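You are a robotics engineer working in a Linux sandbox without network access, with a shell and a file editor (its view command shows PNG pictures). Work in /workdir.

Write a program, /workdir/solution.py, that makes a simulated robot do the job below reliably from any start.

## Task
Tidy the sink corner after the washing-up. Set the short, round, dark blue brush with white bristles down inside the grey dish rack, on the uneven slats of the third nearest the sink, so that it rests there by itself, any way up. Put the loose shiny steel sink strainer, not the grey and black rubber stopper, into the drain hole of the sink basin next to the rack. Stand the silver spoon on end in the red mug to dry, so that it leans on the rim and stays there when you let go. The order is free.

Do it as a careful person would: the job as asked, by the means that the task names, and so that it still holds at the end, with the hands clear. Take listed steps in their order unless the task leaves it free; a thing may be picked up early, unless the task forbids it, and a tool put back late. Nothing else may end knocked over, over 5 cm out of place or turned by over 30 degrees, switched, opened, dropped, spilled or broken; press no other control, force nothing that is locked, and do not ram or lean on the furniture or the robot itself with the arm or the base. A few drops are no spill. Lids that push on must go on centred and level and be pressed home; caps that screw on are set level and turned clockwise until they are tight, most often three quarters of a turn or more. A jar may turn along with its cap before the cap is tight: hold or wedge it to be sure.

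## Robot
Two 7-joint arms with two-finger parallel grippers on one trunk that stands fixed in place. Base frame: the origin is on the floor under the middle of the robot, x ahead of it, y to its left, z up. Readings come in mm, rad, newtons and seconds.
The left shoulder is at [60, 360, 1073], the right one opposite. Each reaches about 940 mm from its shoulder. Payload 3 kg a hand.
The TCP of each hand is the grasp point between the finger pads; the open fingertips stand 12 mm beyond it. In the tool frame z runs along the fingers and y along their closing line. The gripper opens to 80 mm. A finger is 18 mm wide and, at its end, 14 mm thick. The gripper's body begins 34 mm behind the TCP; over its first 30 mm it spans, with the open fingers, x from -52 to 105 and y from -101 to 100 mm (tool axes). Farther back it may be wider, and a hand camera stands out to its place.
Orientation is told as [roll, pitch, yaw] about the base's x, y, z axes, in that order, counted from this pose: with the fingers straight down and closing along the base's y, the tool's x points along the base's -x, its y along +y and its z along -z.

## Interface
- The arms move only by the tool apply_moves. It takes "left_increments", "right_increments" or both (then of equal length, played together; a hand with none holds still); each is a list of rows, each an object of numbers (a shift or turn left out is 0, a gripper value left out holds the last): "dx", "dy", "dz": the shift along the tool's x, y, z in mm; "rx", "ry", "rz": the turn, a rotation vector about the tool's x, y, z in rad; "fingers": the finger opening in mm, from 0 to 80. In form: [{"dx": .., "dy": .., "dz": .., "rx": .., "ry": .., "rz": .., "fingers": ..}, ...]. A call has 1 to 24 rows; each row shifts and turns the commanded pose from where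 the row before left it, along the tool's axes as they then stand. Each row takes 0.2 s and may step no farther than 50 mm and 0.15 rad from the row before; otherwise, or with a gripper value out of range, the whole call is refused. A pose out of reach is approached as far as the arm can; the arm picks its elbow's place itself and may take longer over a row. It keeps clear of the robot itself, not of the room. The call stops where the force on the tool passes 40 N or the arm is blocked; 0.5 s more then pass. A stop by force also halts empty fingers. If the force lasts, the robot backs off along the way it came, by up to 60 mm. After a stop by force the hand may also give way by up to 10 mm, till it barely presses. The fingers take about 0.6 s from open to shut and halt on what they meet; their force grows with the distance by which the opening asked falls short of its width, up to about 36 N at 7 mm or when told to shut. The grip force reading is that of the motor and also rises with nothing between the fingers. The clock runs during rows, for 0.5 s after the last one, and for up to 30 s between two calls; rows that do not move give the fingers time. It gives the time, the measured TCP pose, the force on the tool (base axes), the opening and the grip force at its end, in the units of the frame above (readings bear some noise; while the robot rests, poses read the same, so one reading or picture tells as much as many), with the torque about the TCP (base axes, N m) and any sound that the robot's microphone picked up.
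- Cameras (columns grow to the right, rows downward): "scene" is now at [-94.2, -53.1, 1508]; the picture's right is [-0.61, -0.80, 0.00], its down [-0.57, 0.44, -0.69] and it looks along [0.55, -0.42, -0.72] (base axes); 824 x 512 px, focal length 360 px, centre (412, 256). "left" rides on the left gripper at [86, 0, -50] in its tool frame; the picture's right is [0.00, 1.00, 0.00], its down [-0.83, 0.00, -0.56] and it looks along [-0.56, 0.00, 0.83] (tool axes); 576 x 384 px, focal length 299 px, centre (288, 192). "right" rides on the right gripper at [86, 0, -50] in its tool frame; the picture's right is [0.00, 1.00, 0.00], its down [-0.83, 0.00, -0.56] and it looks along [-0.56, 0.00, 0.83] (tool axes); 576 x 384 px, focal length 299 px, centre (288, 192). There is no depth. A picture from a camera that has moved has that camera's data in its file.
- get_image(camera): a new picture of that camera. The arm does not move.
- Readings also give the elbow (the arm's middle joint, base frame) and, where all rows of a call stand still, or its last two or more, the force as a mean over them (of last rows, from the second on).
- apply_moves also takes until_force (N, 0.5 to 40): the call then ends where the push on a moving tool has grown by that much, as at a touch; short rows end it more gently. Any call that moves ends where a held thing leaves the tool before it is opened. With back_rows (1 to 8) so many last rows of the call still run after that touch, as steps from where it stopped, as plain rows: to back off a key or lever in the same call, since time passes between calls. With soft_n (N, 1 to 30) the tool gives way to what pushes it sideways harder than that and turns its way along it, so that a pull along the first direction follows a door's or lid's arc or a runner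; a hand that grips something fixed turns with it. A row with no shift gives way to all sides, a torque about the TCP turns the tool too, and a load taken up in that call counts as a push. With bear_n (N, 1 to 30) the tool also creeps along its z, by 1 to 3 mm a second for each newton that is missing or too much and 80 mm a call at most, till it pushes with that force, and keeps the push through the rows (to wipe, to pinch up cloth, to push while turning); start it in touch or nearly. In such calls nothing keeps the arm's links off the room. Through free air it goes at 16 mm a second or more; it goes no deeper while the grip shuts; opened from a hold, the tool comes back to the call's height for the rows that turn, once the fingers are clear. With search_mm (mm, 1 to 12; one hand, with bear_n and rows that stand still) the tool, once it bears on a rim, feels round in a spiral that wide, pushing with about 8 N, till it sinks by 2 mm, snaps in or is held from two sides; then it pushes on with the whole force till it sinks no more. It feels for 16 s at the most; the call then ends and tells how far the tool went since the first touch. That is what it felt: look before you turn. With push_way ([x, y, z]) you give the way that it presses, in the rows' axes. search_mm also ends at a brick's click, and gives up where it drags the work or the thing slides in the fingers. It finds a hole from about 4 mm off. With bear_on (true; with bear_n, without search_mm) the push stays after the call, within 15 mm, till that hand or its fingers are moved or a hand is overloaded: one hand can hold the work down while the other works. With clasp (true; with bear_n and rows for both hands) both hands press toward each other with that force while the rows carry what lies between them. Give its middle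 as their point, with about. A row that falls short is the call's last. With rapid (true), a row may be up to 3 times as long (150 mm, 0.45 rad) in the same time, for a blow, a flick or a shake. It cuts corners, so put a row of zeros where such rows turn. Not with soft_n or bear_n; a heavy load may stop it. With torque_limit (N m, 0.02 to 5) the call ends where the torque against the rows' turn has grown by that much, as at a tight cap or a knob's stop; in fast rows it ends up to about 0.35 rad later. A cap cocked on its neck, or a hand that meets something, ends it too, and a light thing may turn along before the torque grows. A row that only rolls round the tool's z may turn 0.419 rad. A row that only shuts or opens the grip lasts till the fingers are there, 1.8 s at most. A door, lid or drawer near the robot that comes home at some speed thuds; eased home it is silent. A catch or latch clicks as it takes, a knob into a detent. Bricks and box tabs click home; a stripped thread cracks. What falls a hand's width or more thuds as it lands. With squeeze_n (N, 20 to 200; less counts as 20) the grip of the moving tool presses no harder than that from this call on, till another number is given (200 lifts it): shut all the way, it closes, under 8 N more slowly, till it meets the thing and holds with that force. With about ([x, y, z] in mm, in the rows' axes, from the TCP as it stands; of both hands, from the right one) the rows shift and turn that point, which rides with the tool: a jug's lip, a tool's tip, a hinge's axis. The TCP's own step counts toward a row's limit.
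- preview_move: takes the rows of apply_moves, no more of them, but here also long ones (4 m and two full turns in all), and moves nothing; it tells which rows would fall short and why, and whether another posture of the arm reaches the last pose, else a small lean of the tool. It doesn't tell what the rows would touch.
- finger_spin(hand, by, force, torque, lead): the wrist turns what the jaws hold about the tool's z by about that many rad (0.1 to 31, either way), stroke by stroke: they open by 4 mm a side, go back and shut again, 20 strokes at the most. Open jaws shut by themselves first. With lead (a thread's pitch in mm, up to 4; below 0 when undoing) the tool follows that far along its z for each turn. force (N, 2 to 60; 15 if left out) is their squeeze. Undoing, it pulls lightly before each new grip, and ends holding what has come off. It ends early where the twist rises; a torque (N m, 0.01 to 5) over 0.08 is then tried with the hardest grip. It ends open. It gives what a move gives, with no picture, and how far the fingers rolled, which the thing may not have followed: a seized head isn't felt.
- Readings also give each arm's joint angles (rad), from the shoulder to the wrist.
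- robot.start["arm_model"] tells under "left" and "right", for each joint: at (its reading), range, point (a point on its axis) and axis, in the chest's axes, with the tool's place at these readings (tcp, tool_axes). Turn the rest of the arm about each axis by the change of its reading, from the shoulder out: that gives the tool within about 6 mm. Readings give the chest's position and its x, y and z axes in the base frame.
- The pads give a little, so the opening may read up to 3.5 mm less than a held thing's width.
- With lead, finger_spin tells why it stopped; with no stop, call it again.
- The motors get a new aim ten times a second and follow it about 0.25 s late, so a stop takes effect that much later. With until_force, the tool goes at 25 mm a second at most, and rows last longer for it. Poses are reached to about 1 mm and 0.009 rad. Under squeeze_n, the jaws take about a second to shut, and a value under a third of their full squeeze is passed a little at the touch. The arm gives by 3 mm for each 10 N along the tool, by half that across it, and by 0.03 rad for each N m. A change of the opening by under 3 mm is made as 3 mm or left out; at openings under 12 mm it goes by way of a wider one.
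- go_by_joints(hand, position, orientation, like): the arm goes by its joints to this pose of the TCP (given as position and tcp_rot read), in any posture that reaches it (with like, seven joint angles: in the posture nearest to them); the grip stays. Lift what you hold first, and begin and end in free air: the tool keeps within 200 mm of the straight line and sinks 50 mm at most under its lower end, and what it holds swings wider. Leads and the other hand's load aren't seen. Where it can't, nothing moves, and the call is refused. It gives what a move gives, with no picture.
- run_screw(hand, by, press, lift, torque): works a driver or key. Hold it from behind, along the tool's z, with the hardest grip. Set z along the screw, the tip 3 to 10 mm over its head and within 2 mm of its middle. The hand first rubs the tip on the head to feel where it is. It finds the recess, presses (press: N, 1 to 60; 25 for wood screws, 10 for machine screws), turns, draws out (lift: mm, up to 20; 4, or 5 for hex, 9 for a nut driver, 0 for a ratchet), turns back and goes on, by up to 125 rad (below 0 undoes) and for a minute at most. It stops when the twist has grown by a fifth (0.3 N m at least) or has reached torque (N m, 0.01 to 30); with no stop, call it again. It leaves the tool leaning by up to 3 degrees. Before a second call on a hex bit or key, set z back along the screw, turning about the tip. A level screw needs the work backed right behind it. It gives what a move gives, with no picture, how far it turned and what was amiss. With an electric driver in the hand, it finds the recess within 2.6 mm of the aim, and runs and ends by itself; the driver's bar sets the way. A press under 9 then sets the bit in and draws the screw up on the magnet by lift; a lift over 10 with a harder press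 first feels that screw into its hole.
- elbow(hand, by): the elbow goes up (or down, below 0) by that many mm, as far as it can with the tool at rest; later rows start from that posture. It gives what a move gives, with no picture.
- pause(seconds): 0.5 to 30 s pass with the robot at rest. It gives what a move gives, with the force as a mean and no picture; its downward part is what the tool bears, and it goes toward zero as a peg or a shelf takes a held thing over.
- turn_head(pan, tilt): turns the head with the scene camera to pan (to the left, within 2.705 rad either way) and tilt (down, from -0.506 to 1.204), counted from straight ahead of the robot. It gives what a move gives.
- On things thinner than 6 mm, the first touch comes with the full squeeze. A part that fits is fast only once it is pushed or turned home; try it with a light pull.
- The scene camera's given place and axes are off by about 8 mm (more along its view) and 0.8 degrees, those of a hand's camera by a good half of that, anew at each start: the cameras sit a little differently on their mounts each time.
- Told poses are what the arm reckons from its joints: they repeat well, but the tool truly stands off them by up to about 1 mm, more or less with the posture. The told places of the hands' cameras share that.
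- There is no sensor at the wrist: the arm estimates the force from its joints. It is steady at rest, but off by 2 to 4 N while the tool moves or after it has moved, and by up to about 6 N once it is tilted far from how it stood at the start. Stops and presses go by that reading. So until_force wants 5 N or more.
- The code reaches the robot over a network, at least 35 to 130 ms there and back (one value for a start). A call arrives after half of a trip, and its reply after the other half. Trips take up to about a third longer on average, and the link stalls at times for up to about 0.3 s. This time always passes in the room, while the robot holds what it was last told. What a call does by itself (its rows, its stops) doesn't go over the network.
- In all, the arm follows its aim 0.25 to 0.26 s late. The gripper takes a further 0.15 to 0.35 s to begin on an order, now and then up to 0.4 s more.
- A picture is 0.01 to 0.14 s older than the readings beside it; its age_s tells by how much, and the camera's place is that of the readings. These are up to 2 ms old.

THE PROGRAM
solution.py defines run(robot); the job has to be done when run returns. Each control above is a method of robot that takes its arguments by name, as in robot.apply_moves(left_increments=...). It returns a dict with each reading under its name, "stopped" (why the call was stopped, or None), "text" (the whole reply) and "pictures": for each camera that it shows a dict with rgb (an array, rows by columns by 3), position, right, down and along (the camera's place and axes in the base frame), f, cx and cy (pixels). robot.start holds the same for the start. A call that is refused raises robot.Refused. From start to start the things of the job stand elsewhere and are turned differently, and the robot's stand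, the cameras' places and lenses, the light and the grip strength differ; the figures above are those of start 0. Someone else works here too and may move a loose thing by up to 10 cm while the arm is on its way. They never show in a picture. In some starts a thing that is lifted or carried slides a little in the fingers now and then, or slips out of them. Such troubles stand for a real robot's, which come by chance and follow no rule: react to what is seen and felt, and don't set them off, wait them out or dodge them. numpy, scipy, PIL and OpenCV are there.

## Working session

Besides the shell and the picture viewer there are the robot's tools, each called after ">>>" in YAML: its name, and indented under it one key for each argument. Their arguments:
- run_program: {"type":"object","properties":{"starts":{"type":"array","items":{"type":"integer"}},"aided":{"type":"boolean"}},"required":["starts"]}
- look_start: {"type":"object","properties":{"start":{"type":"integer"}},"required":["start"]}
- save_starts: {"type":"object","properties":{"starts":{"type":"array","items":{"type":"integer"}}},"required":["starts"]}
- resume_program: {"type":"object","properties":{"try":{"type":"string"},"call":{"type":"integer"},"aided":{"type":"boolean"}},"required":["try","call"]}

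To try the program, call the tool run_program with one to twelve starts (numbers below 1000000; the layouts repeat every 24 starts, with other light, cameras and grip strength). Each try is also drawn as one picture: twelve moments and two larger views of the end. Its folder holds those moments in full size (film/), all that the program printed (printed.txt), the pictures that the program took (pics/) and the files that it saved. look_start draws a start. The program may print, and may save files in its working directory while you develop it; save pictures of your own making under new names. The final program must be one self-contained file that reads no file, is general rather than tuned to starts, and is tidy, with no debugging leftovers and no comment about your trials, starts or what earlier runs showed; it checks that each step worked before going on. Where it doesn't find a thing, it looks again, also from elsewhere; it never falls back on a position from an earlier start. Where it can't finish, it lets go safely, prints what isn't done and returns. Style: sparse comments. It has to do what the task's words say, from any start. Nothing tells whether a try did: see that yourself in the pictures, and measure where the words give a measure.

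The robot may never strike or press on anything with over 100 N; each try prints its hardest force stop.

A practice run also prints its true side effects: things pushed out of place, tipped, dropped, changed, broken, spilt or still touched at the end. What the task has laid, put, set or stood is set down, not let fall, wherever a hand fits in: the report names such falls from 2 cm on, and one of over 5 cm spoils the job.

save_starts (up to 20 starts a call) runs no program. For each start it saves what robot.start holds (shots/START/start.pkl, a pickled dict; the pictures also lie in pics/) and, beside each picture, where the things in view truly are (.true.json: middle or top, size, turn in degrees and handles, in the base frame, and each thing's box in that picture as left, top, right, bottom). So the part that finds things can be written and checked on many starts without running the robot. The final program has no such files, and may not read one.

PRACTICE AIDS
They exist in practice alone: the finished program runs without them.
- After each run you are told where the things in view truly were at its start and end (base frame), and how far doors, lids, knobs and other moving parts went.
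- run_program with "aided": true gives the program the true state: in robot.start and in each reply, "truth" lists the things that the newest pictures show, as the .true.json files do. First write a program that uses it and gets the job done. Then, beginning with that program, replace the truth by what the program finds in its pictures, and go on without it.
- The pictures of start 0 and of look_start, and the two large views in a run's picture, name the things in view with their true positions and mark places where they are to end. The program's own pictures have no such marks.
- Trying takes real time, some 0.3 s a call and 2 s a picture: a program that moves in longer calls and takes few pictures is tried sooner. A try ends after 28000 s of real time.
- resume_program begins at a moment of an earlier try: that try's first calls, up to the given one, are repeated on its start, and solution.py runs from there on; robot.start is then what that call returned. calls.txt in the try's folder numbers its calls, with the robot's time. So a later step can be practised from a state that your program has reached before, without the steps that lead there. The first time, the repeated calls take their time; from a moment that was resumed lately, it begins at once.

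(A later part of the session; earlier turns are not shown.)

```bash
cd /workdir && cat src/a_motion.py
```

```text
"""Tidy the sink corner: brush into the rack, strainer into the drain, spoon into the mug."""
import contextlib
import functools
import itertools
from collections import namedtuple
from dataclasses import dataclass

import cv2
import numpy as np
from scipy.ndimage import minimum_filter
from scipy.optimize import least_squares, minimize
from scipy.spatial.transform import Rotation

UP = np.array([0.0, 0.0, 1.0])
TOOL_DOWN = np.diag([-1.0, 1.0, -1.0])
CAMERA_AT = np.array([86.0, 0.0, -50.0])
CAMERA_ALONG = np.array([-0.56, 0.0, 0.83])

# Heights of the kitchen's surfaces in mm.
COUNTER_Z = 910.0
DECK_Z = 914.0
MAT_Z = 929.0
SLATS_Z = 941.0
BASIN_Z = 757.0
DRAIN_Z = 745.0
MUG_FLOOR_Z = 917.0

rng = np.random.default_rng(1)


class Trouble(Exception):
    """A step did not go as planned."""


class NotFound(Trouble):
    """A thing was seen nowhere."""


class OutOfSight(Trouble):
    """No hand can bring its camera to look at a place."""


MISHAPS = (Trouble, ValueError, cv2.error)


# ---------------------------------------------------------------- geometry

def unit(v):
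    v = np.asarray(v, float)
    return v / np.maximum(np.linalg.norm(v, axis=-1, keepdims=True), 1e-9)


def dot(a, b):
    return np.sum(a * b, axis=-1)


def flat(v):
    return np.asarray(v, float) * [1, 1, 0]


def angle(a, b):
    return np.degrees(np.arccos(np.clip(dot(unit(a), unit(b)), -1, 1)))


def heading(yaw, tilt=90.0):
    """Unit vector that leans from the vertical by tilt toward yaw (degrees)."""
    yaw, tilt = np.broadcast_arrays(np.radians(yaw), np.radians(tilt))
    return np.stack([np.sin(tilt) * np.cos(yaw), np.sin(tilt) * np.sin(yaw), np.cos(tilt)], -1)


def turn(axis, degrees):
    vector = unit(axis) * np.radians(degrees)[..., None]
    return Rotation.from_rotvec(vector.reshape(-1, 3)).as_matrix().reshape(*vector.shape, 3)


def apply(matrix, v):
    return np.einsum("...ij,...j->...i", matrix, v)


def across(v, axis):
    """Unit vector along the part of v that is square to axis."""
    return unit(v - dot(v, axis)[..., None] * axis)


def square(z, y):
    """Axes with that y, and with z as nearly as it allows."""
    z = across(z, y)
    return np.stack([np.cross(y, z), y, z], -1)


def aim(a, b):
    """Smallest rotation that takes direction a to direction b."""
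    return turn(np.cross(a, b) + [1e-9, 0, 0], angle(a, b))


def box_gap(points, low, high, rounding=0.0):
    low, high = np.array(low, np.float32), np.array(high, np.float32)
    d = [np.abs(c - (a + b) / 2) - ((b - a) / 2 - rounding) for c, a, b in zip(points, low, high)]
    outside = np.sqrt(sum(np.maximum(c, 0) ** 2 for c in d))
    return outside + np.minimum(np.maximum(np.maximum(d[0], d[1]), d[2]), 0) - rounding


def rod_gap(points, a, b, radius):
    a = np.array(a, np.float32)
    d = np.array(b, np.float32) - a
    rel = [c - o for c, o in zip(points, a)]
    t = np.clip(sum(c * k for c, k in zip(rel, d)) / max(float(d @ d), 1e-6), 0, 1)
    return np.sqrt(sum((c - t * k) ** 2 for c, k in zip(rel, d))) - radius


def drum_gap(points, middle, axis, radius, half_length):
    rel = [c - np.float32(o) for c, o in zip(points, middle)]
    along = np.abs(sum(c * np.float32(k) for c, k in zip(rel, axis)))
    side = np.sqrt(np.maximum(sum(c * c for c in rel) - along ** 2, 0)) - radius
    end = along - half_length
    return np.hypot(np.maximum(side, 0), np.maximum(end, 0)) + np.minimum(np.maximum(side, end), 0)


class Room:
    """Obstacles; the fixed ones are measured from the middle of the drain."""

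    def __init__(self, drain):
        self.drain = flat(drain)
        self.rack = self.drain + [105, 461, 0]
        self.spout = 135.0
        self.things = {}

    def tap(self, spout=None):
        out = heading(self.spout if spout is None else spout)
        foot = self.drain + [243, -189, 0]
        arc = [foot + out * 112 * (1 - np.cos(t)) + UP * (1224 + 112 * np.sin(t))
               for t in np.linspace(0, 2.95, 7)]
        line = [foot + UP * 925, foot + UP * 1060] + arc + [foot + out * 245 + UP * 1108]
        return list(zip(line, line[1:], [25] + [15] * 7 + [19]))

    def gap(self, points, ignore=()):
        """Distance from each point to the nearest obstacle."""
        world = np.moveaxis(points, -1, 0).astype(np.float32)
        p = [c - np.float32(o) for c, o in zip(world, self.drain)]
        hollow = -box_gap(p, (-194, -174, BASIN_Z), (182, 188, 2000), 50)
        above = p[2] - np.where(p[1] < 255, DECK_Z, COUNTER_Z).astype(np.float32)
        gaps = [np.where(hollow > 0, np.hypot(hollow, np.maximum(above, 0)), np.maximum(hollow, above)),
                343 - p[0],
                box_gap(p, (145, -520, 905), (310, 115, 922)),
                box_gap(p, (175, -520, 905), (305, 102, MAT_Z)),
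                box_gap(p, (120, -700, 900), (345, -220, 1020)),
                box_gap(p, (-300, -2000, 900), (345, -650, 1160))]
        r = [c - np.float32(o) for c, o in zip(world, self.rack)]
        inside = box_gap(r, (-150, -160, SLATS_Z), (146, 165, 2000))
        gaps += [np.maximum(box_gap(r, (-168, -195, 900), (170, 225, 1008)), -inside),
                 box_gap(r, (-58, -5, 900), (70, 170, 985)),
                 box_gap(r, (-135, -224, 998), (150, -190, 1016)),
                 box_gap(r, (160, -200, 900), (240, -40, 1048))]
        gaps += [rod_gap(world, *rod) for rod in self.tap()]
        gaps += [drum_gap(world, *drum) for name, drums in self.things.items() if name not in ignore
                 for drum in drums]
        return functools.reduce(np.minimum, gaps)

    def support(self, points):
        """Height of the surface that a thing rests on at each point."""
        x, y = np.moveaxis(points - self.drain, -1, 0)[:2]
        u, v = np.moveaxis(points - self.rack, -1, 0)[:2]
        return np.select([(x > 145) & (x < 310) & (y > -520) & (y < 115),
                          (x > -200) & (x < 190) & (np.abs(y) < 190),
                          (np.abs(u) < 160) & (np.abs(v) < 180),
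                          (x > -242) & (x < 290) & (y < 250)],
                         [MAT_Z, BASIN_Z, SLATS_Z, DECK_Z], COUNTER_Z)

    def over_top(self, points):
        """How far inside the counter's edges each point is."""
        p = points - self.drain
        return np.minimum(np.minimum(p[..., 0] + 294, 875 - p[..., 1]), p[..., 1] + 240)

    def off_towel(self, points):
        return box_gap(np.moveaxis(points - self.drain, -1, 0), (-204, 680, 0), (48, 864, 2000))


# ---------------------------------------------------------------- arms

HAND_BALLS = np.array(
    [(0, y, -52, 19) for y in np.linspace(-82, 82, 9)]
    + [(0, y, -88, 22) for y in np.linspace(-76, 76, 6)]
    + [(x, y, -43, 10) for x in (-8, 8) for y in (-90, 90)]
    + [(88, 0, -66, 21), (55, 0, -84, 13), (-39, 0, -57, 20), (-39, 0, -72, 20),
       (0, -72, -124, 24), (0, 72, -124, 24), (0, 0, -126, 48), (0, 0, -165, 52),
       (0, 0, -207, 54), (0, 0, -252, 56)], float)
FINGER_BALLS = np.array([(-4, 7, 4, 7), (4, 7, 4, 7), (0, 8, -7, 9), (0, 17, -24, 10)], float)
FOREARM_BALLS = [(330, 0, 62), (280, 0, 62), (235, 0, 62), (195, 15, 60), (160, 35, 56),
                 (120, 58, 50), (80, 70, 52), (40, 78, 54), (0, 80, 56), (0, 0, 58)]


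class Arm:
    """Kinematics of one arm and a cover of balls round it, for many postures at once."""

    def __init__(self, start, side):
        model = start["arm_model"][side]
        chest, axes = np.array(start["chest position"]), np.array(start["chest axes"])
        self.side = side
        self.zero = np.array(model["at"])
        self.low, self.high = np.array(model["range"]).T
        self.low[[0, 2]], self.high[[0, 2]] = -2.1, 2.1
        self.points = np.array(model["point"]) @ axes + chest
        self.axes = unit(np.array(model["axis"]) @ axes)
        self.tcp = np.array(model["tcp"]) @ axes + chest
        self.rot = Rotation.from_matrix((np.array(model["tool_axes"]) @ axes).T).as_matrix()
        self.skew = np.cross(np.eye(3), self.axes[:, None])
        self.shoulder, _, upper, elbow, wrist = self.points[:5]
        back = self.axes[4] * np.sign(self.axes[4] @ (elbow - wrist))
        inward = self.axes[5] * (1 if side == "right" else -1)
        balls = [(2, self.shoulder + (upper - self.shoulder) * k, 66) for k in (0.55, 0.8)]
        balls += [(3, elbow + self.axes[3] * k, 66) for k in (-45, 45)]
        balls += [(4, wrist + back * a + inward * b, r) for a, b, r in FOREARM_BALLS]
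        balls += [(5, (wrist + self.tcp - 215 * self.rot[:, 2]) / 2, 58)]
        self.links, self.centres, self.radii = map(np.array, zip(*balls))
        self.load = np.zeros((0, 4))

    def frames(self, q):
        d = (q - self.zero)[:, :, None, None]
        turns = np.eye(3) + np.sin(d) * self.skew + (1 - np.cos(d)) * (self.skew @ self.skew)
        shifts = self.points - apply(turns, self.points)
        for i in range(1, 7):
            shifts[:, i] = shifts[:, i - 1] + apply(turns[:, i - 1], shifts[:, i])
            turns[:, i] = turns[:, i - 1] @ turns[:, i]
        return turns, shifts, apply(turns[:, 6], self.tcp) + shifts[:, 6], turns[:, 6] @ self.rot

    def tool(self, q):
        return [v[0] for v in self.frames(q[None])[2:]]

    def solve(self, p, rot, q, steps):
        """Least-motion inverse kinematics, as the robot's own follows a row."""
        for step in range(steps + 1):
            turns, shifts, at, now = self.frames(q)
            error = np.hstack([(p - at) / 1000, Rotation.from_matrix(rot @ now.swapaxes(1, 2)).as_rotvec()])
            if step == steps:
                return q, np.abs(error * [1, 1, 1, 0.2, 0.2, 0.2]).max(1) < 6e-4
            axes = apply(turns, self.axes)
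            levers = at[:, None] - apply(turns, self.points) - shifts
            jac = np.concatenate([np.cross(axes, levers) / 1000, axes], 2)
            dq = (jac @ np.linalg.solve(jac.swapaxes(1, 2) @ jac + 1e-4 * np.eye(6), error[..., None]))[..., 0]
            dq *= np.minimum(1, 0.5 / np.maximum(np.abs(dq).max(1, keepdims=True), 1e-9))
            q = np.clip(q + dq, self.low, self.high)

    def balls(self, q, width, loaded=True):
        """Centres and radii: the links, then the hand, the fingers and the load."""
        turns, shifts, at, rot = self.frames(q)
        finger = FINGER_BALLS + [0, width / 2, 0, 0]
        own = np.vstack([HAND_BALLS, finger, finger * [1, -1, 1, 1], self.load[:None if loaded else 0]])
        links = apply(turns[:, self.links], self.centres) + shifts[:, self.links]
        hand = at[:, None] + own[:, :3] @ rot.swapaxes(1, 2)
        return np.concatenate([links, hand], 1), np.r_[self.radii, own[:, 3]]

    def strain(self, q):
        """Cost of coming near the joints' stops or the stretched arm."""
        room = np.minimum(q - self.low, self.high - q)
        return (np.maximum(0.22 - room, 0) ** 2).sum(1) * 500 + np.maximum(0.85 - q[:, 3], 0) ** 2 * 150

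    def postures(self, p):
        """Random postures that point toward p."""
        n = len(p)
        q = rng.uniform([-0.5, -0.9, -1.5, 1.0, -1.2, 0.3, -3.2], [0.5, 1.1, 1.5, 2.7, 1.2, 2.0, 1.7], (n, 7))
        way = p - self.shoulder
        q[:, 0] += np.arctan2(way[:, 1], way[:, 0]) * np.sign(self.axes[0, 2]) - 0.7 * q[:, 2]
        return np.clip(q, self.low, self.high)


Plan = namedtuple("Plan", "arm x poses q cost gap")
JOINT_SWEEP = np.array([1, 1, 1, 1, 0.6, 0.6, 0.4])
N_LINKS = len(FOREARM_BALLS) + 5
FINGERS = slice(N_LINKS + len(HAND_BALLS), N_LINKS + len(HAND_BALLS) + 2 * len(FINGER_BALLS))


class Body:
    """Plans and makes the robot's moves."""

    def __init__(self, robot):
        self.robot = robot
        self.state = dict(robot.start)
        self.arms = {side: Arm(robot.start, side) for side in ("right", "left")}
        self.room = None

    def call(self, control, **arguments):
        try:
            reply = getattr(self.robot, control)(**arguments)
        except self.robot.Refused as refusal:
            raise Trouble(f"{control} was refused: {refusal}") from None
        self.state.update(reply)
        return reply

    def joints(self, arm):
        return np.array(self.state[f"{arm.side}_joint angles"])

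    def width(self, arm):
        return self.state[f"{arm.side}_gripper_width"]

    def pose(self, arm):
        rot = Rotation.from_euler("xyz", self.state[f"{arm.side}_tcp_rot"]).as_matrix() @ TOOL_DOWN
        return np.array(self.state[f"{arm.side}_position"]), rot

    def other(self, arm):
        return self.arms["left" if arm.side == "right" else "right"]

    def gaps(self, arm, q, width, ignore=(), loaded=True):
        """Free room round each of the arm's balls, and their centres."""
        centres, radii = arm.balls(q, width, loaded)
        gaps = self.room.gap(centres, ignore) - radii
        points = np.moveaxis(centres, -1, 0).astype(np.float32)
        own = rod_gap(points[:, :, 8:], arm.shoulder - 400 * UP, arm.shoulder + 30 * UP, 105)
        gaps[:, 8:] = np.minimum(gaps[:, 8:], own - radii[8:])
        gaps = np.minimum(gaps, rod_gap(points, (-130, 0, 700), (-130, 0, 1520), 110) - radii)
        other = self.other(arm)
        theirs, sizes = other.balls(self.joints(other)[None], 80)
        near = [0, 2, 3, 5, 8, 10, 12, 13, N_LINKS + 1, N_LINKS + 7, FINGERS.start - 3, FINGERS.start - 1]
        theirs = np.vstack([theirs[0, near], other.shoulder, other.shoulder - 150 * UP])
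        for centre, size in zip(theirs, np.r_[np.maximum(sizes[near], 60), 90, 90]):
            gaps = np.minimum(gaps, rod_gap(points, centre, centre, size + 30) - radii)
        return gaps, centres

    def choose(self, *problem, **options):
        """The best plan of up to three searches, or None."""
        plans = []
        while len(plans) < 3 and not any(plan and plan.cost < 25 for plan in plans):
            plans.append(self.evolve(*problem, **options))
        return min(filter(None, plans), key=lambda plan: plan.cost, default=None)

    def evolve(self, arm, bounds, build, width, ignore=(), margin=12.0, touch=0.0, effort=5, stay=0.6,
               sights=()):
        """Search build's parameters and the arm's posture for the best chain of poses.

        build(x) gives positions, rotations and a cost; the chain runs from the pose that
        matters out into free air. touch is how much nearer than the hand the fingers may come;
        sights are lines of sight that the arm should stay out of.
        """
        low, high = np.array(bounds, float).T
        here = self.joints(arm)
        x = rng.uniform(low, high, (700, len(low)))
        q, best = None, None
        for step in range(effort):
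            p, rot, cost = build(x)
            if q is None:
                q = arm.postures(p[:, 0])
                q[::3] = here
            q, ok = arm.solve(p[:, 0], rot[:, 0], q, 8 if step else 18)
            keep = np.flatnonzero(ok & np.isfinite(cost))
            if not len(keep):
                return best
            x, q, p, rot, cost = x[keep], q[keep], p[keep], rot[keep], cost[keep]
            outer, least = q, np.full(len(q), np.inf)
            for k in range(p.shape[1]):
                if k:
                    before = outer
                    outer, ok = arm.solve(p[:, k], rot[:, k], outer, 3)
                    cost = cost + 500 * ~ok + 60 * np.maximum(np.abs(outer - before).max(1) - 0.35, 0)
                last = k == p.shape[1] - 1
                gaps, centres = self.gaps(arm, outer, width, () if last else ignore, loaded=last)
                if not last:
                    gaps[:, FINGERS] += touch
                gap = gaps.min(1)
                least = np.minimum(least, gap)
                cost = cost + arm.strain(outer) / p.shape[1]
            cost = cost + 20 * np.maximum(1 - least / margin, 0) ** 2 + 0.3 * np.maximum(25 - gap, 0)
            for sight in sights:
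                cost = cost + 0.1 * np.maximum(-rod_gap(np.moveaxis(centres, -1, 0), *sight, 110).min(1), 0)
            cost = cost + stay * np.linalg.norm((outer - here) * [1, 1, 1, 1, 1, 1, 0.5], axis=1)
            order = np.argsort(cost)[:24]
            i = order[0]
            if least[i] > 0 and cost[i] < 300 and (best is None or cost[i] < best.cost):
                best = Plan(arm, x[i], list(zip(p[i], rot[i])), outer[i], cost[i], least[i])
            parents = order[(rng.random(220) ** 2 * len(order)).astype(int)]
            spread = 0.72 ** step * rng.random((220, 1))
            x = np.clip(x[parents] + rng.normal(size=(220, len(low))) * (high - low) * 0.2 * spread, low, high)
            q = np.clip(q[parents] + rng.normal(size=(220, 7)) * 0.5 * spread, arm.low, arm.high)
        return best

    def hazard(self, arm, q):
        """How badly each posture crowds the room or lifts a load high or near the edge; also its least gap."""
        gaps, centres = self.gaps(arm, q, self.width(arm))
        cost = (np.maximum(38 - gaps, 0) ** 2).sum(1) / 100 + np.maximum(15 - gaps, 0).sum(1) * 3 + arm.strain(q)
        if len(arm.load):
            load = centres[:, FINGERS.stop:]
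            cost += np.maximum((load[..., 2] - arm.load[:, 3]).min(1) - COUNTER_Z - 30, 0) / 12
            cost += (np.maximum(130 - self.room.over_top(load), 0) ** 2).mean(1) / 500
        return cost, gaps.min(1)

    def route(self, arm, goal):
        """A smooth, short and safe path through the joints' space, and the least gap at each of its postures."""
        t, orders = np.linspace(0, 1, 41)[:, None], np.arange(1, 7)
        straight = self.joints(arm) * (1 - t) + goal * t
        waves = np.sin(np.pi * t * orders) / orders
        nudges = np.vstack([np.zeros(7), 0.004 * np.eye(7)])

        def rate(bends):
            path = straight + waves @ bends.reshape(-1, 7)
            probes = (path[1:] + path[:-1])[:, None] / 2 + nudges
            hazard = self.hazard(arm, probes.reshape(-1, 7))[0].reshape(-1, 8)
            steps = np.diff(path, axis=0) * JOINT_SWEEP
            length, here = np.linalg.norm(steps, axis=1, keepdims=True) + 1e-6, hazard[:, :1]
            slope = (waves[1:] + waves[:-1]).T @ ((hazard[:, 1:] - here) / 0.008 * length)
            slope += np.diff(waves, axis=0).T @ (steps * JOINT_SWEEP * (here / length + 80))
            return (here * length + 40 * length ** 2).sum(), slope.ravel()

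        gap = self.hazard(arm, straight)[1]
        wanted = min(20, gap[0] - 4, gap[-1] - 4)
        best = (np.inf, straight, gap)
        if gap.min() > wanted + 15 and not len(arm.load):
            return straight, gap
        for trial, wide in enumerate(np.linspace(0, 1.2, 12)):
            pool = rng.normal(size=(40, 6, 7)) * wide * rng.random((40, 1, 1)) / orders[:, None] ** 2
            rough = self.hazard(arm, (straight + waves @ pool)[:, ::2].reshape(-1, 7))[0].reshape(40, -1).sum(1)
            found = minimize(rate, pool[rough.argmin()].ravel(), jac=True, method="L-BFGS-B", options={"maxfun": 45})
            path = np.clip(straight + waves @ found.x.reshape(-1, 7), arm.low, arm.high)
            if found.fun < best[0]:
                best = found.fun, path, self.hazard(arm, path)[1]
            if best[2].min() > wanted and (trial > 2 or not len(arm.load)):
                break
        if best[2].min() < min(5, wanted):
            raise Trouble(f"no clear way for the {arm.side} arm")
        return best[1:]

    def hop(self, arm, q):
        p, rot = arm.tool(q)
        rpy = Rotation.from_matrix(rot @ TOOL_DOWN).as_euler("xyz")
        return self.call("go_by_joints", hand=arm.side, position=p.tolist(), orientation=rpy.tolist(),
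                         like=q.tolist())["stopped"]

    def stages(self, arm, goal):
        """The fewest postures of a route with safe hops between them; hops are short where room is scarce."""
        path, gap = self.route(arm, goal)
        last = 0
        for k in range(2, len(path)):
            room = np.minimum(gap[last:k + 1], 110)
            chord = self.hazard(arm, np.linspace(path[last], path[k], len(room)))[1]
            long = np.linalg.norm((path[k] - path[last]) * JOINT_SWEEP) ** 2 > max(room.min(), 8) / 150
            if long or (chord < np.minimum(0.85 * room - 1, 45)).any():
                last = k - 1
                yield path[last]
        yield goal

    def travel(self, arm, goal):
        """Go to a posture through free air; draw back from anything in the way."""
        for q in list(self.stages(arm, goal)):
            before = self.joints(arm)
            stopped = self.hop(arm, q)
            if stopped:
                if not len(arm.load) or self.width(arm) > 1:
                    self.hop(arm, before)
                raise Trouble(stopped)

    def move(self, arm, poses, step=30.0, touch=None):
        """Straight moves through the poses; with touch, tells whether that force ended them."""
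        p, rot = self.pose(arm)
        rows = []
        for goal, goal_rot in poses:
            spin = Rotation.from_matrix(rot.T @ goal_rot).as_rotvec()
            n = int(max(np.linalg.norm(goal - p) / step, np.linalg.norm(spin) / min(step / 250, 0.14))) + 1
            for _ in range(n):
                rows.append(dict(zip(("dx", "dy", "dz", "rx", "ry", "rz"),
                                     (np.r_[rot.T @ (goal - p), spin] / n).tolist())))
                rot = rot @ Rotation.from_rotvec(spin / n).as_matrix()
            p = goal
        options = {"until_force": touch} if touch else {}
        for first in range(0, len(rows), 24):
            reply = self.call("apply_moves", **{f"{arm.side}_increments": rows[first:first + 24]}, **options)
            if reply["stopped"]:
                if touch:
                    return True
                raise Trouble(reply["stopped"])
        return False

    def shift(self, arm, by, **options):
        p, rot = self.pose(arm)
        return self.move(arm, [(p + by, rot)], **options)

    def grip(self, arm, width, **options):
        rows = [{"fingers": float(np.clip(width, 0, 80))}, {}, {}]
        self.call("apply_moves", **{f"{arm.side}_increments": rows}, **options)
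        return self.width(arm)

    @contextlib.contextmanager
    def close_in(self, plan, way_out=None):
        """Go to the free end of a plan's chain; whatever happens, come back out along that many of its poses."""
        self.travel(plan.arm, plan.q)
        try:
            yield
        finally:
            inmost = plan.poses[0][0]
            for _ in range(3):
                out = np.linalg.norm(self.pose(plan.arm)[0] - inmost) + 3
                rest = [pose for pose in plan.poses[:way_out] if np.linalg.norm(pose[0] - inmost) > out]
                with contextlib.suppress(Trouble):
                    self.move(plan.arm, rest, 15)
```

```bash
cd /workdir && cat src/c_job.py
```

```text
# ---------------------------------------------------------------- grasps and set-downs

def chain(p, rot, first, second, lengths):
    """Poses that back away from p, by two lengths along first and two more along second."""
    a, b, c, d = lengths
    steps = [0 * first, a * first, b * first, b * first + c * second, b * first + (c + d) * second]
    return np.stack([p + step for step in steps], 1), np.repeat(rot[:, None], 5, 1)


ESCAPE = [(-1, 1), (-1, 1), (-0.5, 1)]


def brush_grasp(body, arm, brush):
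    """Across the waist, from whatever side is free."""
    axis = brush.rot[:, 2]
    top = across(UP + [1e-3, 0, 0], axis)

    def build(x):
        roll, lean, flip, skew, lift = x.T[:5]
        back = apply(turn(axis, roll), top)
        closing = np.cross(axis, back)
        along = -apply(turn(closing, lean), back)
        rot = turn(back, skew) @ square(along, closing * np.sign(flip)[:, None])
        short = np.maximum(29 + 19 * np.abs(np.sin(np.radians(lean))) - 34 * np.cos(np.radians(lean)), -1.5)
        p = brush.at - 11 * axis + back * np.minimum(short, 6)[:, None]
        first = across(-rot[:, :, 2] + UP * lift[:, None], rot[:, :, 1])
        slant = angle(along, -UP) if abs(axis[2]) > 0.7 else lean
        cost = (slant / 18) ** 2 + (skew / 6) ** 2 + (np.clip(short, 0, 6) / 3) ** 2
        return *chain(p, rot, first, unit(first + x[:, 5:]), (15, 45, 25, 25)), cost

    span, lean = (180, 75) if abs(axis[2]) > 0.7 else (55, 50)
    bounds = [(-span, span), (-lean, lean), (-1, 1), (-12, 12), (0, 1), *ESCAPE]
    return body.choose(arm, bounds, build, BRUSH.opening, ignore=[BRUSH], touch=9, effort=10)


def brush_set_down(body, arm, held):
    """On its side in the middle of the third of the rack nearest the sink."""
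    level = aim(held.rot[:, 2], [0, -1, 0])

    def build(x):
        yaw, roll, dx, dy = x.T
        rot = turn(UP, yaw) @ turn([0, 1, 0], roll) @ level
        middle = body.room.rack + np.stack([dx, dy - 98, 0 * dx + SLATS_Z + 29.5], 1)
        cost = (np.sin(np.radians(yaw)) / 0.35) ** 2 + (dx / 60) ** 2 + (dy / 10) ** 2
        cost += (angle(rot[:, :, 2], -UP) / 20) ** 2
        return *chain(middle - apply(rot, held.at), rot, UP, UP, (30, 55, 25, 25)), cost

    bounds = [(-180, 180), (-180, 180), (-80, 60), (-15, 15)]
    return body.choose(arm, bounds, build, BRUSH.opening, touch=5, effort=9)


def strainer_grasp(body, arm, strainer):
    """By the knob, as nearly along the strainer's axis as the room allows."""
    axis = strainer.rot[:, 2]

    def build(x):
        off, about, lift = x.T[:3]
        closing = apply(turn(axis, about), strainer.rot[:, 0])
        back = apply(turn(closing, off), axis)
        sin, cos = np.sin(np.radians(off))[:, None], np.cos(np.radians(off))[:, None]
        short = np.maximum(39.2 * np.abs(sin) - 2.8 * cos - 32, -4)
        p = strainer.at + strainer.rot @ KNOB + back * short + np.cross(back, closing) * 2 * sin
        first = unit(back + axis * lift[:, None])
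        cost = (np.maximum(np.abs(off) - 45, 0) / 5) ** 2 + np.abs(off) / 10
        return *chain(p, square(-back, closing), first, unit(first + x[:, 3:]), (10, 32, 28, 28)), cost

    bounds = [(-76, 76), (-180, 180), (0, 0.6), *ESCAPE]
    return body.choose(arm, bounds, build, STRAINER.opening, ignore=[STRAINER], touch=12, effort=14, margin=10)


def strainer_set_down(body, arm, held, seat):
    """Upright and down to its seat, or else leaning in the drain so that it can be taken anew."""
    level = aim(held.rot[:, 2], UP)
    hinge = unit(np.cross(-level[:, 2], UP) + [1e-9, 0, 0])
    off = angle(-level[:, 2], UP)

    def build(x):
        yaw, tilt = x.T[:2]
        rot = turn(UP, yaw) @ turn(hinge, tilt) @ level
        p = body.room.drain + UP * (SEATED_Z if seat else LEANING_Z) - apply(rot, held.at)
        cost = np.zeros(len(x)) if seat else ((tilt - 20) / 6) ** 2
        return *chain(p, rot, UP, unit(UP + x[:, 2:] @ np.eye(2, 3)), (20, 50, 35, 35)), cost

    bounds = [(-180, 180), (0, 0 if seat else off), (-0.6, 0.6), (-0.6, 0.6)]
    return body.choose(arm, bounds, build, STRAINER.opening, touch=30, effort=9, margin=8)


def pin_grasp(body, arm, strainer):
    """An overturned strainer by its pin, from so far to the side that the hand can tip it back."""
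    axis = -strainer.rot[:, 2]

    def build(x):
        off, about, lift = x.T[:3]
        closing = apply(turn(axis, about), strainer.rot[:, 0])
        back = apply(turn(closing, -off), axis)
        first = unit(back + axis * lift[:, None])
        p = strainer.at + strainer.rot @ PIN + 3 * back
        cost = ((off - 70) / 8) ** 2
        return *chain(p, square(-back, closing), first, unit(first + x[:, 3:]), (15, 35, 28, 28)), cost

    bounds = [(20, 70), (-180, 180), (0, 3), *ESCAPE]
    return body.choose(arm, bounds, build, STRAINER.opening, ignore=[STRAINER], touch=12, effort=14, margin=10)


def strainer_tip_back(body, arm, held):
    """On its edge on the basin's floor, leaning toward the pin, so that it settles the right way up."""
    radii, heights = STRAINER_SHAPE.rh.T

    def build(x):
        yaw, lean, roll, dx, dy = x.T[:5]
        back = heading(yaw, lean)
        rot = turn(UP, yaw) @ turn([0, 1, 0], lean) @ turn(UP, roll) @ TOOL_DOWN
        tilt = np.radians(angle(rot @ held.rot[:, 2], UP))[:, None]
        height = BASIN_Z + 5 + (radii * np.sin(tilt) - heights * np.cos(tilt)).max(1)
        middle = body.room.drain + np.stack([dx, dy, height], 1)
        cost = (np.degrees(tilt[:, 0]) / 75) ** 8 + (np.maximum(100 - np.hypot(dx, dy), 0) / 10) ** 2
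        return *chain(middle - rot @ held.at, rot, back, unit(UP + back + x[:, 5:]), (20, 50, 30, 30)), cost

    bounds = [(-180, 180), (20, 75), (-60, 60), (-115, 105), (-95, 110), *ESCAPE]
    return body.choose(arm, bounds, build, 70, touch=8, effort=14, margin=10)


def on_handle(spoon, floor, x, flip):
    """The hand at a place on the lying spoon's handle, tilted and rolled; also how far short the pads' middle stays."""
    place, tilt, roll = x.T
    ahead = unit(flat(spoon.rot[..., 0]))
    side = apply(turn(ahead, roll), np.cross(UP, ahead))
    along = apply(turn(side, -tilt), np.cross(side, ahead))
    rot = square(along, side * flip)
    handle = spoon.at + apply(spoon.rot, on_spoon(place))
    short = (floor + 1 + np.abs(rot[:, 2]) @ [9, SPOON.opening / 2 + 10, 12] - handle[:, 2]) / -along[:, 2]
    return handle - along * short[:, None], rot, short - 7 * np.abs(np.tan(np.radians(tilt)))


SPOON_HOLD = np.array([-32.0, 32.0, 0.0])


def spoon_grasp(body, arm, spoon, flip, anyhow):
    """By the edges of the handle; unless anyhow will do, the fingers point toward the bowl."""
    def build(x):
        p, rot, short = on_handle(spoon, body.room.support(spoon.at), x, flip)
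        cost = (((x - SPOON_HOLD) / ((40, 50, 10) if anyhow else (6, 9, 4))) ** 2).sum(1)
        cost += (np.maximum(short - 6, 0) / 1.2) ** 2
        cost += 8 * (rot[:, :, 0] @ spoon.rot[:, 0] < 0)  # the camera should see the bowl
        first = unit(UP - rot[:, :, 2] * anyhow)
        return *chain(p, rot, first, UP, (15, 50, 30, 30)), cost

    bounds = [(-80, 20), (-60, 60), (-32, 32)] if anyhow else [(-42, -18), (0, 42), (-15, 15)]
    return body.choose(arm, bounds, build, SPOON.opening, ignore=[SPOON], touch=9, effort=7 + 5 * anyhow, margin=8)


def spoon_in_the_open(body, arm, held, grasp):
    """Flat on the bare counter, where there is room to take it by the best hold."""
    room, (p, rot) = body.room, grasp.poses[0]
    lying = Pose(p + rot @ held.at, rot @ held.rot)

    def build(x):
        spin = turn(UP, x[:, 2])
        spoon = Pose(room.drain + np.c_[x[:, :2], 0 * x[:, 2] + COUNTER_Z + 9], spin @ lying.rot)
        ends = spoon.at[:, None] + flat(spoon.rot[:, None, :, 0]) * np.linspace(-92, 92, 7)[:, None]
        free = np.minimum(room.gap(ends + 45 * UP, [SPOON]), np.minimum(room.over_top(ends), room.off_towel(ends)))
        hand, axes, _ = on_handle(spoon, COUNTER_Z, SPOON_HOLD + 0 * x, -1)
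        space = room.gap(hand[:, None] + HAND_BALLS[:, :3] @ axes.swapaxes(1, 2), [SPOON]) - HAND_BALLS[:, 3]
        cost = (np.maximum(35 - free.min(1), 0) / 7) ** 2 + (np.maximum(22 - space.min(1), 0) / 4) ** 2
        cost += (x[:, 2] / 90) ** 2 + np.linalg.norm(spoon.at - lying.at, axis=1) / 60
        down = flat(spoon.at + spin @ (p - lying.at)) + UP * (p[2] - room.support(lying.at) + COUNTER_Z)
        return *chain(down, spin @ rot, UP, UP, (15, 35, 10, 10)), cost

    bounds = [(-240, -130), (300, 640), (-180, 180)]
    return body.choose(arm, bounds, build, SPOON.opening, ignore=[SPOON], touch=9, effort=9, margin=8)


def off_the_handle(p, rot):
    """The hand's way out from the standing spoon: back, then up."""
    return [p - back * rot[..., 2] + up * UP for back, up in ((22, 0), (45, 0), (45, 35), (45, 70))]


def spoon_set_down(body, arm, held, mug):
    """Bowl down at one side of the mug's floor, the handle just short of the rim across from it."""
    def build(x):
        yaw, spin, lean = x.T
        out, up = heading(yaw), heading(yaw, lean)
        rot = standing(up, -out, spin) @ held.rot.T
        tip = flat(mug.at) - 14 * out + UP * (MUG_FLOOR_Z + 1)
        p = tip - apply(rot, held.at + held.rot @ SPOON.tip)
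        cost = ((lean - 22) / 5) ** 2 + (np.sin(np.radians(spin)) / 0.6) ** 2 + (spin / 130) ** 2
        cost += (np.maximum(70 - body.room.over_top(p), 0) / 30) ** 2
        way_in = chain(p, rot, unit(UP + 0.16 * out), UP, (25, 70, 35, 30))[0]
        points = np.concatenate([np.stack(off_the_handle(p, rot)[::-1], 1), way_in], 1)
        return points, np.repeat(rot[:, None], 9, 1), cost

    plan = body.choose(arm, [(-180, 180), (-180, 180), (10, 22)], build, SPOON.opening, effort=8)
    return plan and plan._replace(poses=plan.poses[4:])
```

```bash
cd /workdir && cat src/d_job.py
```

```text
# ---------------------------------------------------------------- looking

class Eyes:
    """Takes pictures from good places."""

    def __init__(self, body):
        self.body = body
        self.head = np.array(body.state["pictures"]["scene"]["position"])
        self.mounts = {}

    def picture(self, camera):
        body, arm = self.body, self.body.arms.get(camera)
        data = body.call("get_image", camera=camera)["pictures"][camera]
        fingers = finger_corners(*body.pose(arm), body.width(arm)) if arm else ()
        return Picture(data, self.mounts.get(camera, np.zeros(6)), fingers)

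    def glance(self, target):
        x, y, z = target - self.head
        self.body.call("turn_head", pan=float(np.arctan2(y, x)), tilt=float(min(np.arctan2(-z, np.hypot(x, y)), 1.2)))
        return self.picture("scene")

    def view(self, arm, target, distance, way=UP, taken=()):
        """A hand camera's picture of the target, from about that way but apart from those taken."""
        room = self.body.room

        def build(x):
            yaw, tilt, roll, far = x.T
            back = heading(yaw, tilt)
            rot = turn(back, roll) @ aim(CAMERA_ALONG, -back)
            sight = target + back[:, None] * (far[:, None] * np.linspace(0.3, 1, 6))[..., None]
            cost = (angle(back, way) / 22) ** 2 + ((far - distance) / 25) ** 2
            cost += (np.maximum(25 - room.gap(sight, ignore=[SPOON, STRAINER]).min(1), 0) / 6) ** 2
            for picture in taken:
                cost += (np.maximum(40 - angle(back, -picture.axes[:, 2]), 0) / 7) ** 2
            return (sight[:, -1] - rot @ CAMERA_AT)[:, None], rot[:, None], cost

        bounds = [(-180, 180), (0, 65), (-180, 180), (0.8 * distance, 1.5 * distance)]
        plan = self.body.choose(arm, bounds, build, 80, margin=30, stay=1.2)
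        if plan is None:
            raise OutOfSight(f"the {arm.side} hand finds no place to look from")
        self.body.travel(arm, plan.q)
        return self.picture(arm.side)

    def views(self, arm, target, distance, way=UP, taken=()):
        first = self.view(arm, target, distance, way, taken)
        return [first, self.view(arm, target, distance, way, [first])]

    def calibrate(self, arm):
        """Find how the arm's camera sits on its mount; gives the pictures of the counter that it took."""
        middle = self.body.room.drain + [-160, 480, COUNTER_Z]
        pictures, offset = [], None
        for y, distance in ((-80, 300), (10, 210), (90, 300), (-40, 230), (50, 260)):
            pictures.append(self.view(arm, middle + [-10, y, 0], distance, UP, pictures[-3:]))
            offset = mount_offset(pictures, middle) if len(pictures) > 2 else None
            if offset is not None:
                break
        self.mounts[arm.side] = np.zeros(6) if offset is None else offset
        for picture in pictures:
            picture.mount(self.mounts[arm.side])
        return pictures


# ---------------------------------------------------------------- the job

STATIONS = np.array([(225, 0, MAT_Z), (-170, 370, COUNTER_Z), (-170, 620, COUNTER_Z), (0, 0, BASIN_Z),
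                     (105, 400, SLATS_Z), (-230, 100, DECK_Z), (50, 770, COUNTER_Z)])
NO_TURN = np.eye(3)[None]
Load = namedtuple("Load", "thing grasp width held")


class Job:
    def __init__(self, robot):
        self.body = Body(robot)
        self.eyes = Eyes(self.body)
        self.room = None
        self.arm = None
        self.load = None
        self.places = {}
        self.checked = {}
        self.spoon_tried = False

    # ------------------------------------------------------------ getting ready

    def clear_view(self):
        """Draw both hands back and out to the sides."""
        rows = {}
        for arm, side in zip(self.body.arms.values(), (-1, 1)):
            p, rot = self.body.pose(arm)
            back, out = np.array([300, p[1], 1250]), np.array([280, 600 * side, 1220])
            rows[f"{arm.side}_increments"] = [dict(zip(("dx", "dy", "dz"), (rot.T @ leg / n).tolist()))
                                              for leg, n in ((back - p, 9), (out - back, 15)) for _ in range(n)]
        self.body.call("apply_moves", **rows)

    def find_kitchen(self):
        pictures = [self.eyes.picture("scene")]
        poses = each_with_each(spread_out(np.array([600, -350, COUNTER_Z]), (300, 600), 10), NO_TURN)
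        for y in (-100, 400, -600):
            pictures.append(self.eyes.glance(np.array([600, y, COUNTER_Z])))
            fit = search(KITCHEN_SHAPE, pictures, *poses, (20, 20, 15, 1, 1, 1), 12, 3)[0]
            if fit.score > 0.5:
                self.room = self.body.room = Room(fit.at)
                return
        raise Trouble("the sink was not found")

    def find_fixture(self, name, shape, middle, distance):
        pictures = []
        for half in (51, 99, 150):
            pictures += self.eyes.views(self.arm, middle, distance)
            poses = each_with_each(spread_out(middle, half, 3), NO_TURN)
            fit = max(search(shape, pictures, *poses, (2, 2, 1, 0, 0, 1), 2, count=8),
                      key=lambda fit: fit.score - np.linalg.norm(fit.at - middle) / 1000)
            if fit.score > 0.28:
                return flat(fit.at)
        raise Trouble(f"the {name} was not found")

    def survey(self):
        self.clear_view()
        self.find_kitchen()
        room = self.room
        counter = room.drain + [-100, 450, COUNTER_Z]
        self.spot(MUG, [self.eyes.glance(counter)], counter, (200, 420))
        self.use(self.body.arms["right"])
        room.drain = self.find_fixture("drain", DRAIN_SHAPE, room.drain + UP * DRAIN_Z, 240)
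        room.rack = self.find_fixture("rack", RACK_SHAPE, Room(room.drain).rack + UP * SLATS_Z, 370)
        ledge = room.drain + [220, 40, MAT_Z]
        pictures = self.eyes.views(self.arm, ledge, 340)
        for thing in (STOPPER, BRUSH, STRAINER):
            self.spot(thing, pictures, ledge, (110, 220))

    def park(self):
        """Move the working arm out of the other's way and the head's view."""
        if self.arm is None:
            return
        side = [1, 1 if self.arm.side == "left" else -1, 1]

        def build(x):
            cost = ((x[:, :3] - [280, 600, 1200]) ** 2).sum(1) / 100 ** 2 + (x[:, 3] / 60) ** 2
            return (x[:, :3] * side)[:, None], (turn(UP, x[:, 3]) @ TOOL_DOWN)[:, None], cost

        sights = [(self.eyes.head, self.room.drain + station) for station in STATIONS[:4]]
        bounds = [(150, 420), (450, 800), (1120, 1320), (-90, 90)]
        plan = self.body.choose(self.arm, bounds, build, 80, margin=50, sights=sights)
        if plan is None:
            raise Trouble(f"no place to park the {self.arm.side} arm")
        self.body.travel(self.arm, plan.q)
        self.arm = None

    def use(self, arm):
        if arm is not self.arm:
            self.park()
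            self.arm = arm
        if arm.side not in self.eyes.mounts:
            pictures = self.eyes.calibrate(arm)
            if SPOON not in self.places:
                self.spot(SPOON, pictures, self.room.drain + [-170, 540, COUNTER_Z], (120, 300))

    def look_at(self, target, distance, way=UP, taken=()):
        """Two pictures from the nearer hand."""
        self.use(min(self.body.arms.values(),
                     key=lambda arm: np.linalg.norm(flat(target - arm.shoulder)) - 300 * (arm is self.arm)))
        if self.body.width(self.arm) < 70:
            self.body.grip(self.arm, 80)
        return self.eyes.views(self.arm, target, distance, way, taken)

    # ------------------------------------------------------------ finding things

    def note(self, thing, pose):
        self.places[thing] = pose
        self.room.things[thing] = thing.solids(pose)

    def seek(self, thing, pictures, middle, half):
        """The best fit of a thing at rest round the middle."""
        room = self.room
        places = spread_out(middle, half, 6)
        places[:, 2] = room.support(places)
        free = (room.over_top(places) > 0) & (room.gap(places + 25 * UP, ignore=[thing]) > 3)
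        free &= np.linalg.norm(flat(places) - room.drain, axis=1) > 70
        if thing is STRAINER and STOPPER in self.places:
            free &= np.linalg.norm(flat(places - self.places[STOPPER].at), axis=1) > 50
        fits = [Fit(middle, np.eye(3), 0)]
        if free.any():
            fits += search(thing.shape, pictures, *thing.resting(places[free]), thing.play)
        if thing is STRAINER and np.linalg.norm(flat(middle) - room.drain) < 150:
            for poses in (in_drain(room.drain), lodged(room.drain)):
                fits += search(thing.shape, pictures, *poses, np.multiply(thing.play, 0.5), 1.5, count=8)
        if thing is SPOON and self.spoon_tried:
            mug = self.seek(MUG, pictures, self.places[MUG].at, 114)
            if mug.score > MUG.sure:
                fits += search(DEEP_SPOON_SHAPE, pictures, *in_mug(mug), (3, 3, 3, 20, 5, 5), 2.5, 0.7, 8)
        fit = max(fits, key=lambda fit: fit.score)
        if thing is MUG:
            poses = each_with_each(fit.at[None], turn(UP, np.arange(0, 360, 6)))
            fit = fit._replace(rot=poses[1][match(HANDLE_SHAPE, pictures, *poses, 3).argmax()])
        return fit

    def spot(self, thing, pictures, middle, half):
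        """Note where the thing seems to be in pictures from afar."""
        fit = self.seek(thing, pictures, middle, half)
        if fit.score > 0.8 * thing.sure:
            self.note(thing, fit)

    def inspect(self, thing, guess):
        """Measure the thing from close by; tells whether it is round about the guess."""
        earlier = []
        for _ in range(4):
            way = unit(UP + guess.rot[:, 2] * (thing is STRAINER and guess.rot[2, 2] > 0))
            pictures = self.look_at(guess.at, 190 if thing in (BRUSH, STRAINER) else 230, way, earlier)
            fit = self.seek(thing, earlier + pictures, guess.at, 114)
            if fit.score > thing.sure * (0.9 if earlier else 1.1) and np.linalg.norm(fit.at - guess.at) < 60:
                self.note(thing, fit)
                return True
            if fit.score > 0.8 * thing.sure:
                guess = fit
            elif earlier:
                break
            earlier = pictures
        return False

    def find(self, thing):
        """Look where the thing was last, then all over the corner."""
        last = self.places.get(thing)
        with contextlib.suppress(OutOfSight):
            if last and self.inspect(thing, last):
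                return self.places[thing]
        stations = self.room.drain + STATIONS
        start = last.at if last else stations[1 if thing in (SPOON, MUG) else 0]
        for station in sorted(stations, key=lambda station: np.linalg.norm(flat(station - start))):
            with contextlib.suppress(OutOfSight):
                guess = self.seek(thing, self.look_at(station, 320), station, 198)
                if guess.score > 0.75 * thing.sure and self.inspect(thing, guess):
                    return self.places[thing]
        raise NotFound(f"the {thing.name} was not found")

    def confirm(self, thing):
        """Make sure that the thing still lies where it was measured."""
        pose, picture = self.places[thing], self.eyes.picture(self.arm.side)
        fit = refine(thing.shape, [picture], pose, np.multiply(thing.play, 0.3), (1.5, 0.8))
        before = self.checked.get(thing)
        disproved = before is not None and np.linalg.norm(before - pose.at) < 4
        if not disproved and (fit.score < 0.8 * thing.sure or np.linalg.norm(fit.at - pose.at) > 6):
            self.checked[thing] = pose.at
            raise Trouble(f"the {thing.name} is not where it was")

    # ------------------------------------------------------------ holding things

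    def hold(self, load):
        self.load, self.arm.load = load, load.thing.bulk(load.held)

    def let_go(self, width=None):
        """Open the fingers and note where the load has gone."""
        thing, held = self.load.thing, self.load.held
        p, rot = self.body.pose(self.arm)
        self.load, self.arm.load = None, np.zeros((0, 4))
        self.note(thing, Pose(p + rot @ held.at, rot @ held.rot))
        self.body.grip(self.arm, width or thing.opening)

    def check_grip(self):
        if not self.load or self.body.width(self.arm) > self.load.thing.widths[0]:
            return
        thing = self.load.thing
        self.let_go()
        below = flat(self.places[thing].at)
        self.note(thing, Pose(below + UP * (self.room.support(below) + thing.rests[0][0]), self.places[thing].rot))
        raise Trouble(f"the {thing.name} has slipped out of the fingers")

    def check_load(self):
        """See how the load sits between the fingers; tells whether that has changed."""
        self.check_grip()
        thing, held = self.load.thing, self.load.held
        if not thing.loose:
            return False
        (p, rot), pictures = self.body.pose(self.arm), [self.eyes.picture(self.arm.side)]
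        known = Pose(p + rot @ held.at, rot @ held.rot)
        pinch = ([0, 0, 6] - held.at) @ held.rot
        tried = displaced(known, rng.normal(size=(12000, 6)) * thing.loose, pinch)
        play = np.maximum(np.divide(thing.loose, 4), 0.4)

        def strayed(fit, point):
            return np.linalg.norm(fit.at - known.at + (fit.rot - known.rot) @ point)

        fit = max((refine(thing.held_shape, pictures, guess, play, (1, 0.6, 0.4), pinch)
                   for guess in [known] + shortlist(thing.held_shape, pictures, *tried, 6, 0.8)),
                  key=lambda fit: fit.score - strayed(fit, thing.tip) / 1000 - strayed(fit, pinch) / 100)
        shifted = strayed(fit, thing.tip) > thing.slack
        if shifted:
            self.hold(self.load._replace(held=Pose(rot.T @ (fit.at - p), rot.T @ fit.rot)))
        return shifted

    def pick(self, thing, grasp):
        if grasp is None:
            raise Trouble(f"no way to take hold of the {thing.name}")
        body, arm = self.body, grasp.arm
        self.use(arm)
        body.grip(arm, thing.opening)
        with body.close_in(grasp, 3 if thing is SPOON else None):
            self.confirm(thing)
            body.move(arm, grasp.poses[3:1:-1], 15)
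            self.confirm(thing)
            p, rot = grasp.poses[0]
            body.move(arm, [grasp.poses[1], (p - 5 * UP * (thing is SPOON), rot)], 4, touch=6)
            if np.linalg.norm(body.pose(arm)[0] - p) > 7:
                raise Trouble(f"the hand met something on its way to the {thing.name}")
            if thing is SPOON:
                body.shift(arm, UP)
            width = body.grip(arm, 0, squeeze_n=thing.squeeze)
            if not thing.widths[0] < width < thing.widths[1]:
                body.grip(arm, thing.opening)
                raise Trouble(f"the fingers missed the {thing.name}")
            (p, rot), pose = body.pose(arm), self.places[thing]
            closing = np.array([0, 1, 0]) * np.copysign(1, rot[:, 1] @ pose.rot[:, 1])
            held = Pose((pose.at - p) @ rot * [1, 0, 1], square(rot.T @ pose.rot[:, 2], closing))
            self.hold(Load(thing, grasp, width, held))
            del self.room.things[thing]
            body.shift(arm, 12 * UP, step=10)
        self.check_load()

    def lower(self, plan, beyond=10):
        """Down a plan's chain till the load rests; gives how far short of the plan that was."""
        body = self.body
        (p, rot), (above, _) = plan.poses[:2]
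        body.move(plan.arm, [plan.poses[1], (p + beyond * unit(p - above), rot)], 4, touch=6)
        self.check_grip()
        return (body.pose(plan.arm)[0] - p)[2]

    def put(self, planner, settle, target_moved=lambda: False):
        """Carry the load to its place, planning anew while it or its target shifts."""
        thing = self.load.thing
        for replans in range(3, -1, -1):
            if self.body.width(self.arm) < 0.6 * self.load.width:
                self.set_aside(None)
                raise Trouble(f"the {thing.name} has twisted between the fingers")
            plan = planner(self.body, self.arm, self.load.held)
            if plan is None:
                self.set_aside(None)
                raise Trouble(f"no way to set the {thing.name} down")
            with self.body.close_in(plan):
                if any([self.check_load() and replans, target_moved()]):
                    continue
                self.body.move(self.arm, plan.poses[3:1:-1], 15)
                if any([self.check_load() and replans, target_moved()]):
                    continue
                return settle(plan)
        raise Trouble(f"the place for the {thing.name} keeps shifting")

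    def set_aside(self, plan, width=None):
        """Set the load down on the way, to be taken anew; without a plan, where it was picked up."""
        plan = plan or self.load.grasp
        with self.body.close_in(plan):
            self.check_grip()
            self.body.move(self.arm, plan.poses[3:1:-1], 15)
            self.lower(plan)
            self.let_go(width)

    # ------------------------------------------------------------ the three steps; each tells whether it is done

    def brush(self):
        if not self.load:
            pose = self.find(BRUSH)
            x, y, z = pose.at - self.room.rack
            if abs(x) < 128 and -168 < y < -35 and z < SLATS_Z + 60:
                return True
            self.pick(BRUSH, brush_grasp(self.body, self.arm, pose))

        def settle(plan):
            if self.lower(plan) > 30:
                raise Trouble("the brush met something above the slats")
            self.let_go()

        self.put(brush_set_down, settle)
        return False

    def strainer(self):
        if not self.load:
            pose = self.find(STRAINER)
            if pose.at[2] < SEATED_Z + 6 and angle(pose.rot[:, 2], UP) < 9:
                return True
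            self.pick(STRAINER, (strainer_grasp if pose.rot[2, 2] > -0.5 else pin_grasp)(self.body, self.arm, pose))
        slant = angle(self.load.held.rot[:, 2], -UP)
        if slant > 100:
            self.set_aside(strainer_tip_back(self.body, self.arm, self.load.held), 70)
            return False
        seat = slant < 25

        def settle(plan):
            short = self.lower(plan)
            if short > 35:
                raise Trouble("the strainer met something above the drain")
            if seat and short > 12:
                self.feel_for_hole(plan)
            self.let_go()

        self.put(functools.partial(strainer_set_down, seat=seat), settle)
        return False

    def feel_for_hole(self, plan):
        """Dab the strainer's pin round about till it sinks into the hole of the drain."""
        body, arm = self.body, self.arm
        (p, rot), seat = body.pose(arm), plan.poses[0][0][2]
        for aside in np.vstack([3 * heading(np.arange(0, 360, 60)), 5.5 * heading(np.arange(15, 360, 30))]):
            body.move(arm, [(body.pose(arm)[0] + 6 * UP, rot), (p + aside + 5 * UP, rot)], 6)
            body.move(arm, [(flat(p + aside) + UP * (seat - 5), rot)], 2, touch=5)
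            if body.pose(arm)[0][2] < seat + 10:
                return

    def spoon(self):
        if not self.load:
            if self.spoon_tried and np.linalg.norm(flat(self.places[SPOON].at - self.places[MUG].at)) < 70:
                self.room.things[SPOON] = [(self.places[MUG].at + 80 * UP, UP, 95, 48)]
            spoon = self.find(SPOON)
            if spoon.at[2] > MUG_FLOOR_Z + 60:
                return True
            mug = self.find(MUG)
            self.park()
            self.aim_head_at_mug()
            grasp, way_round = self.best_spoon_grasp(spoon, mug)
            self.spoon_tried = True
            self.pick(SPOON, grasp)
            if way_round:
                self.set_aside(way_round)
                return False

        def settle(plan):
            if self.lower(plan, 3) > 20:
                raise Trouble("the spoon met something above the floor of the mug")
            self.let_go()
            p, rot = self.body.pose(self.arm)
            self.body.move(self.arm, [(point, rot) for point in off_the_handle(p, rot)], 15)

        self.put(lambda *known: spoon_set_down(*known, self.places[MUG]), settle, self.mug_moved)
        return False

    def best_spoon_grasp(self, spoon, mug):
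        """A grasp that also serves at the mug, or else any grasp and a place where the spoon would lie better."""
        body, detour = self.body, 30
        options = [(np.inf, None, None)]
        for anyhow, arm, flip in itertools.product((False, True), body.arms.values(), (1, -1)):
            needless = anyhow and min(option[0] for option in options) < detour
            grasp = None if needless else spoon_grasp(body, arm, spoon, flip, anyhow)
            if grasp:
                p, rot = grasp.poses[0]
                held = Pose(rot.T @ (spoon.at - p), rot.T @ spoon.rot)
                down = spoon_in_the_open(body, arm, held, grasp) if anyhow else spoon_set_down(body, arm, held, mug)
                if down:
                    options.append((grasp.cost + down.cost + detour * anyhow, grasp, down if anyhow else None))
        return min(options, key=lambda option: option[0])[1:]

    def mug_seen_by_head(self, picture):
        places = spread_out(self.places[MUG].at - UP * MUG.rests[0][0], 132, 6)
        return search(MUG.shape, [picture], *MUG.resting(places), MUG.play, 5, 1.5, 3)[0]

    def aim_head_at_mug(self):
        """Turn the head to the mug and line its camera up with the hand's measure."""
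        mug = self.places[MUG]
        self.eyes.mounts.pop("scene", None)
        picture = self.eyes.glance(mug.at)
        error = mug.at - self.mug_seen_by_head(picture).at
        if np.linalg.norm(error) > 40:
            raise Trouble("the mug is not where it was")
        self.eyes.mounts["scene"] = np.r_[error @ picture.told, 0, 0, 0]

    def mug_moved(self):
        mug, fit = self.places[MUG], self.mug_seen_by_head(self.eyes.picture("scene"))
        moved = fit.score > 1.3 * MUG.sure and np.linalg.norm(flat(fit.at - mug.at)) > 8
        if moved:
            self.note(MUG, Pose(flat(fit.at) + UP * mug.at[2], mug.rot))
        return moved

    def attempt(self, step):
        """Repeat a step till it is seen to be done."""
        patience = 10
        while patience > 0:
            try:
                self.check_grip()
                if step():
                    return True
                patience -= 1
            except MISHAPS as trouble:
                print(f"{step.__name__}: {trouble}")
                patience -= 5 if isinstance(trouble, NotFound) else 1
        if self.load:
            with contextlib.suppress(Trouble):
                self.set_aside(None)
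        return False


def run(robot):
    job = Job(robot)
    left = {job.brush: "the brush is not in the rack", job.strainer: "the strainer is not in the drain",
            job.spoon: "the spoon is not in the mug"}
    try:
        job.survey()
        for step in list(left):
            if not job.load and job.attempt(step):
                del left[step]
        job.park()
    except MISHAPS as trouble:
        print(trouble)
    print("Not done: " + "; ".join(left.values()) + "." if left else "Done.")
```

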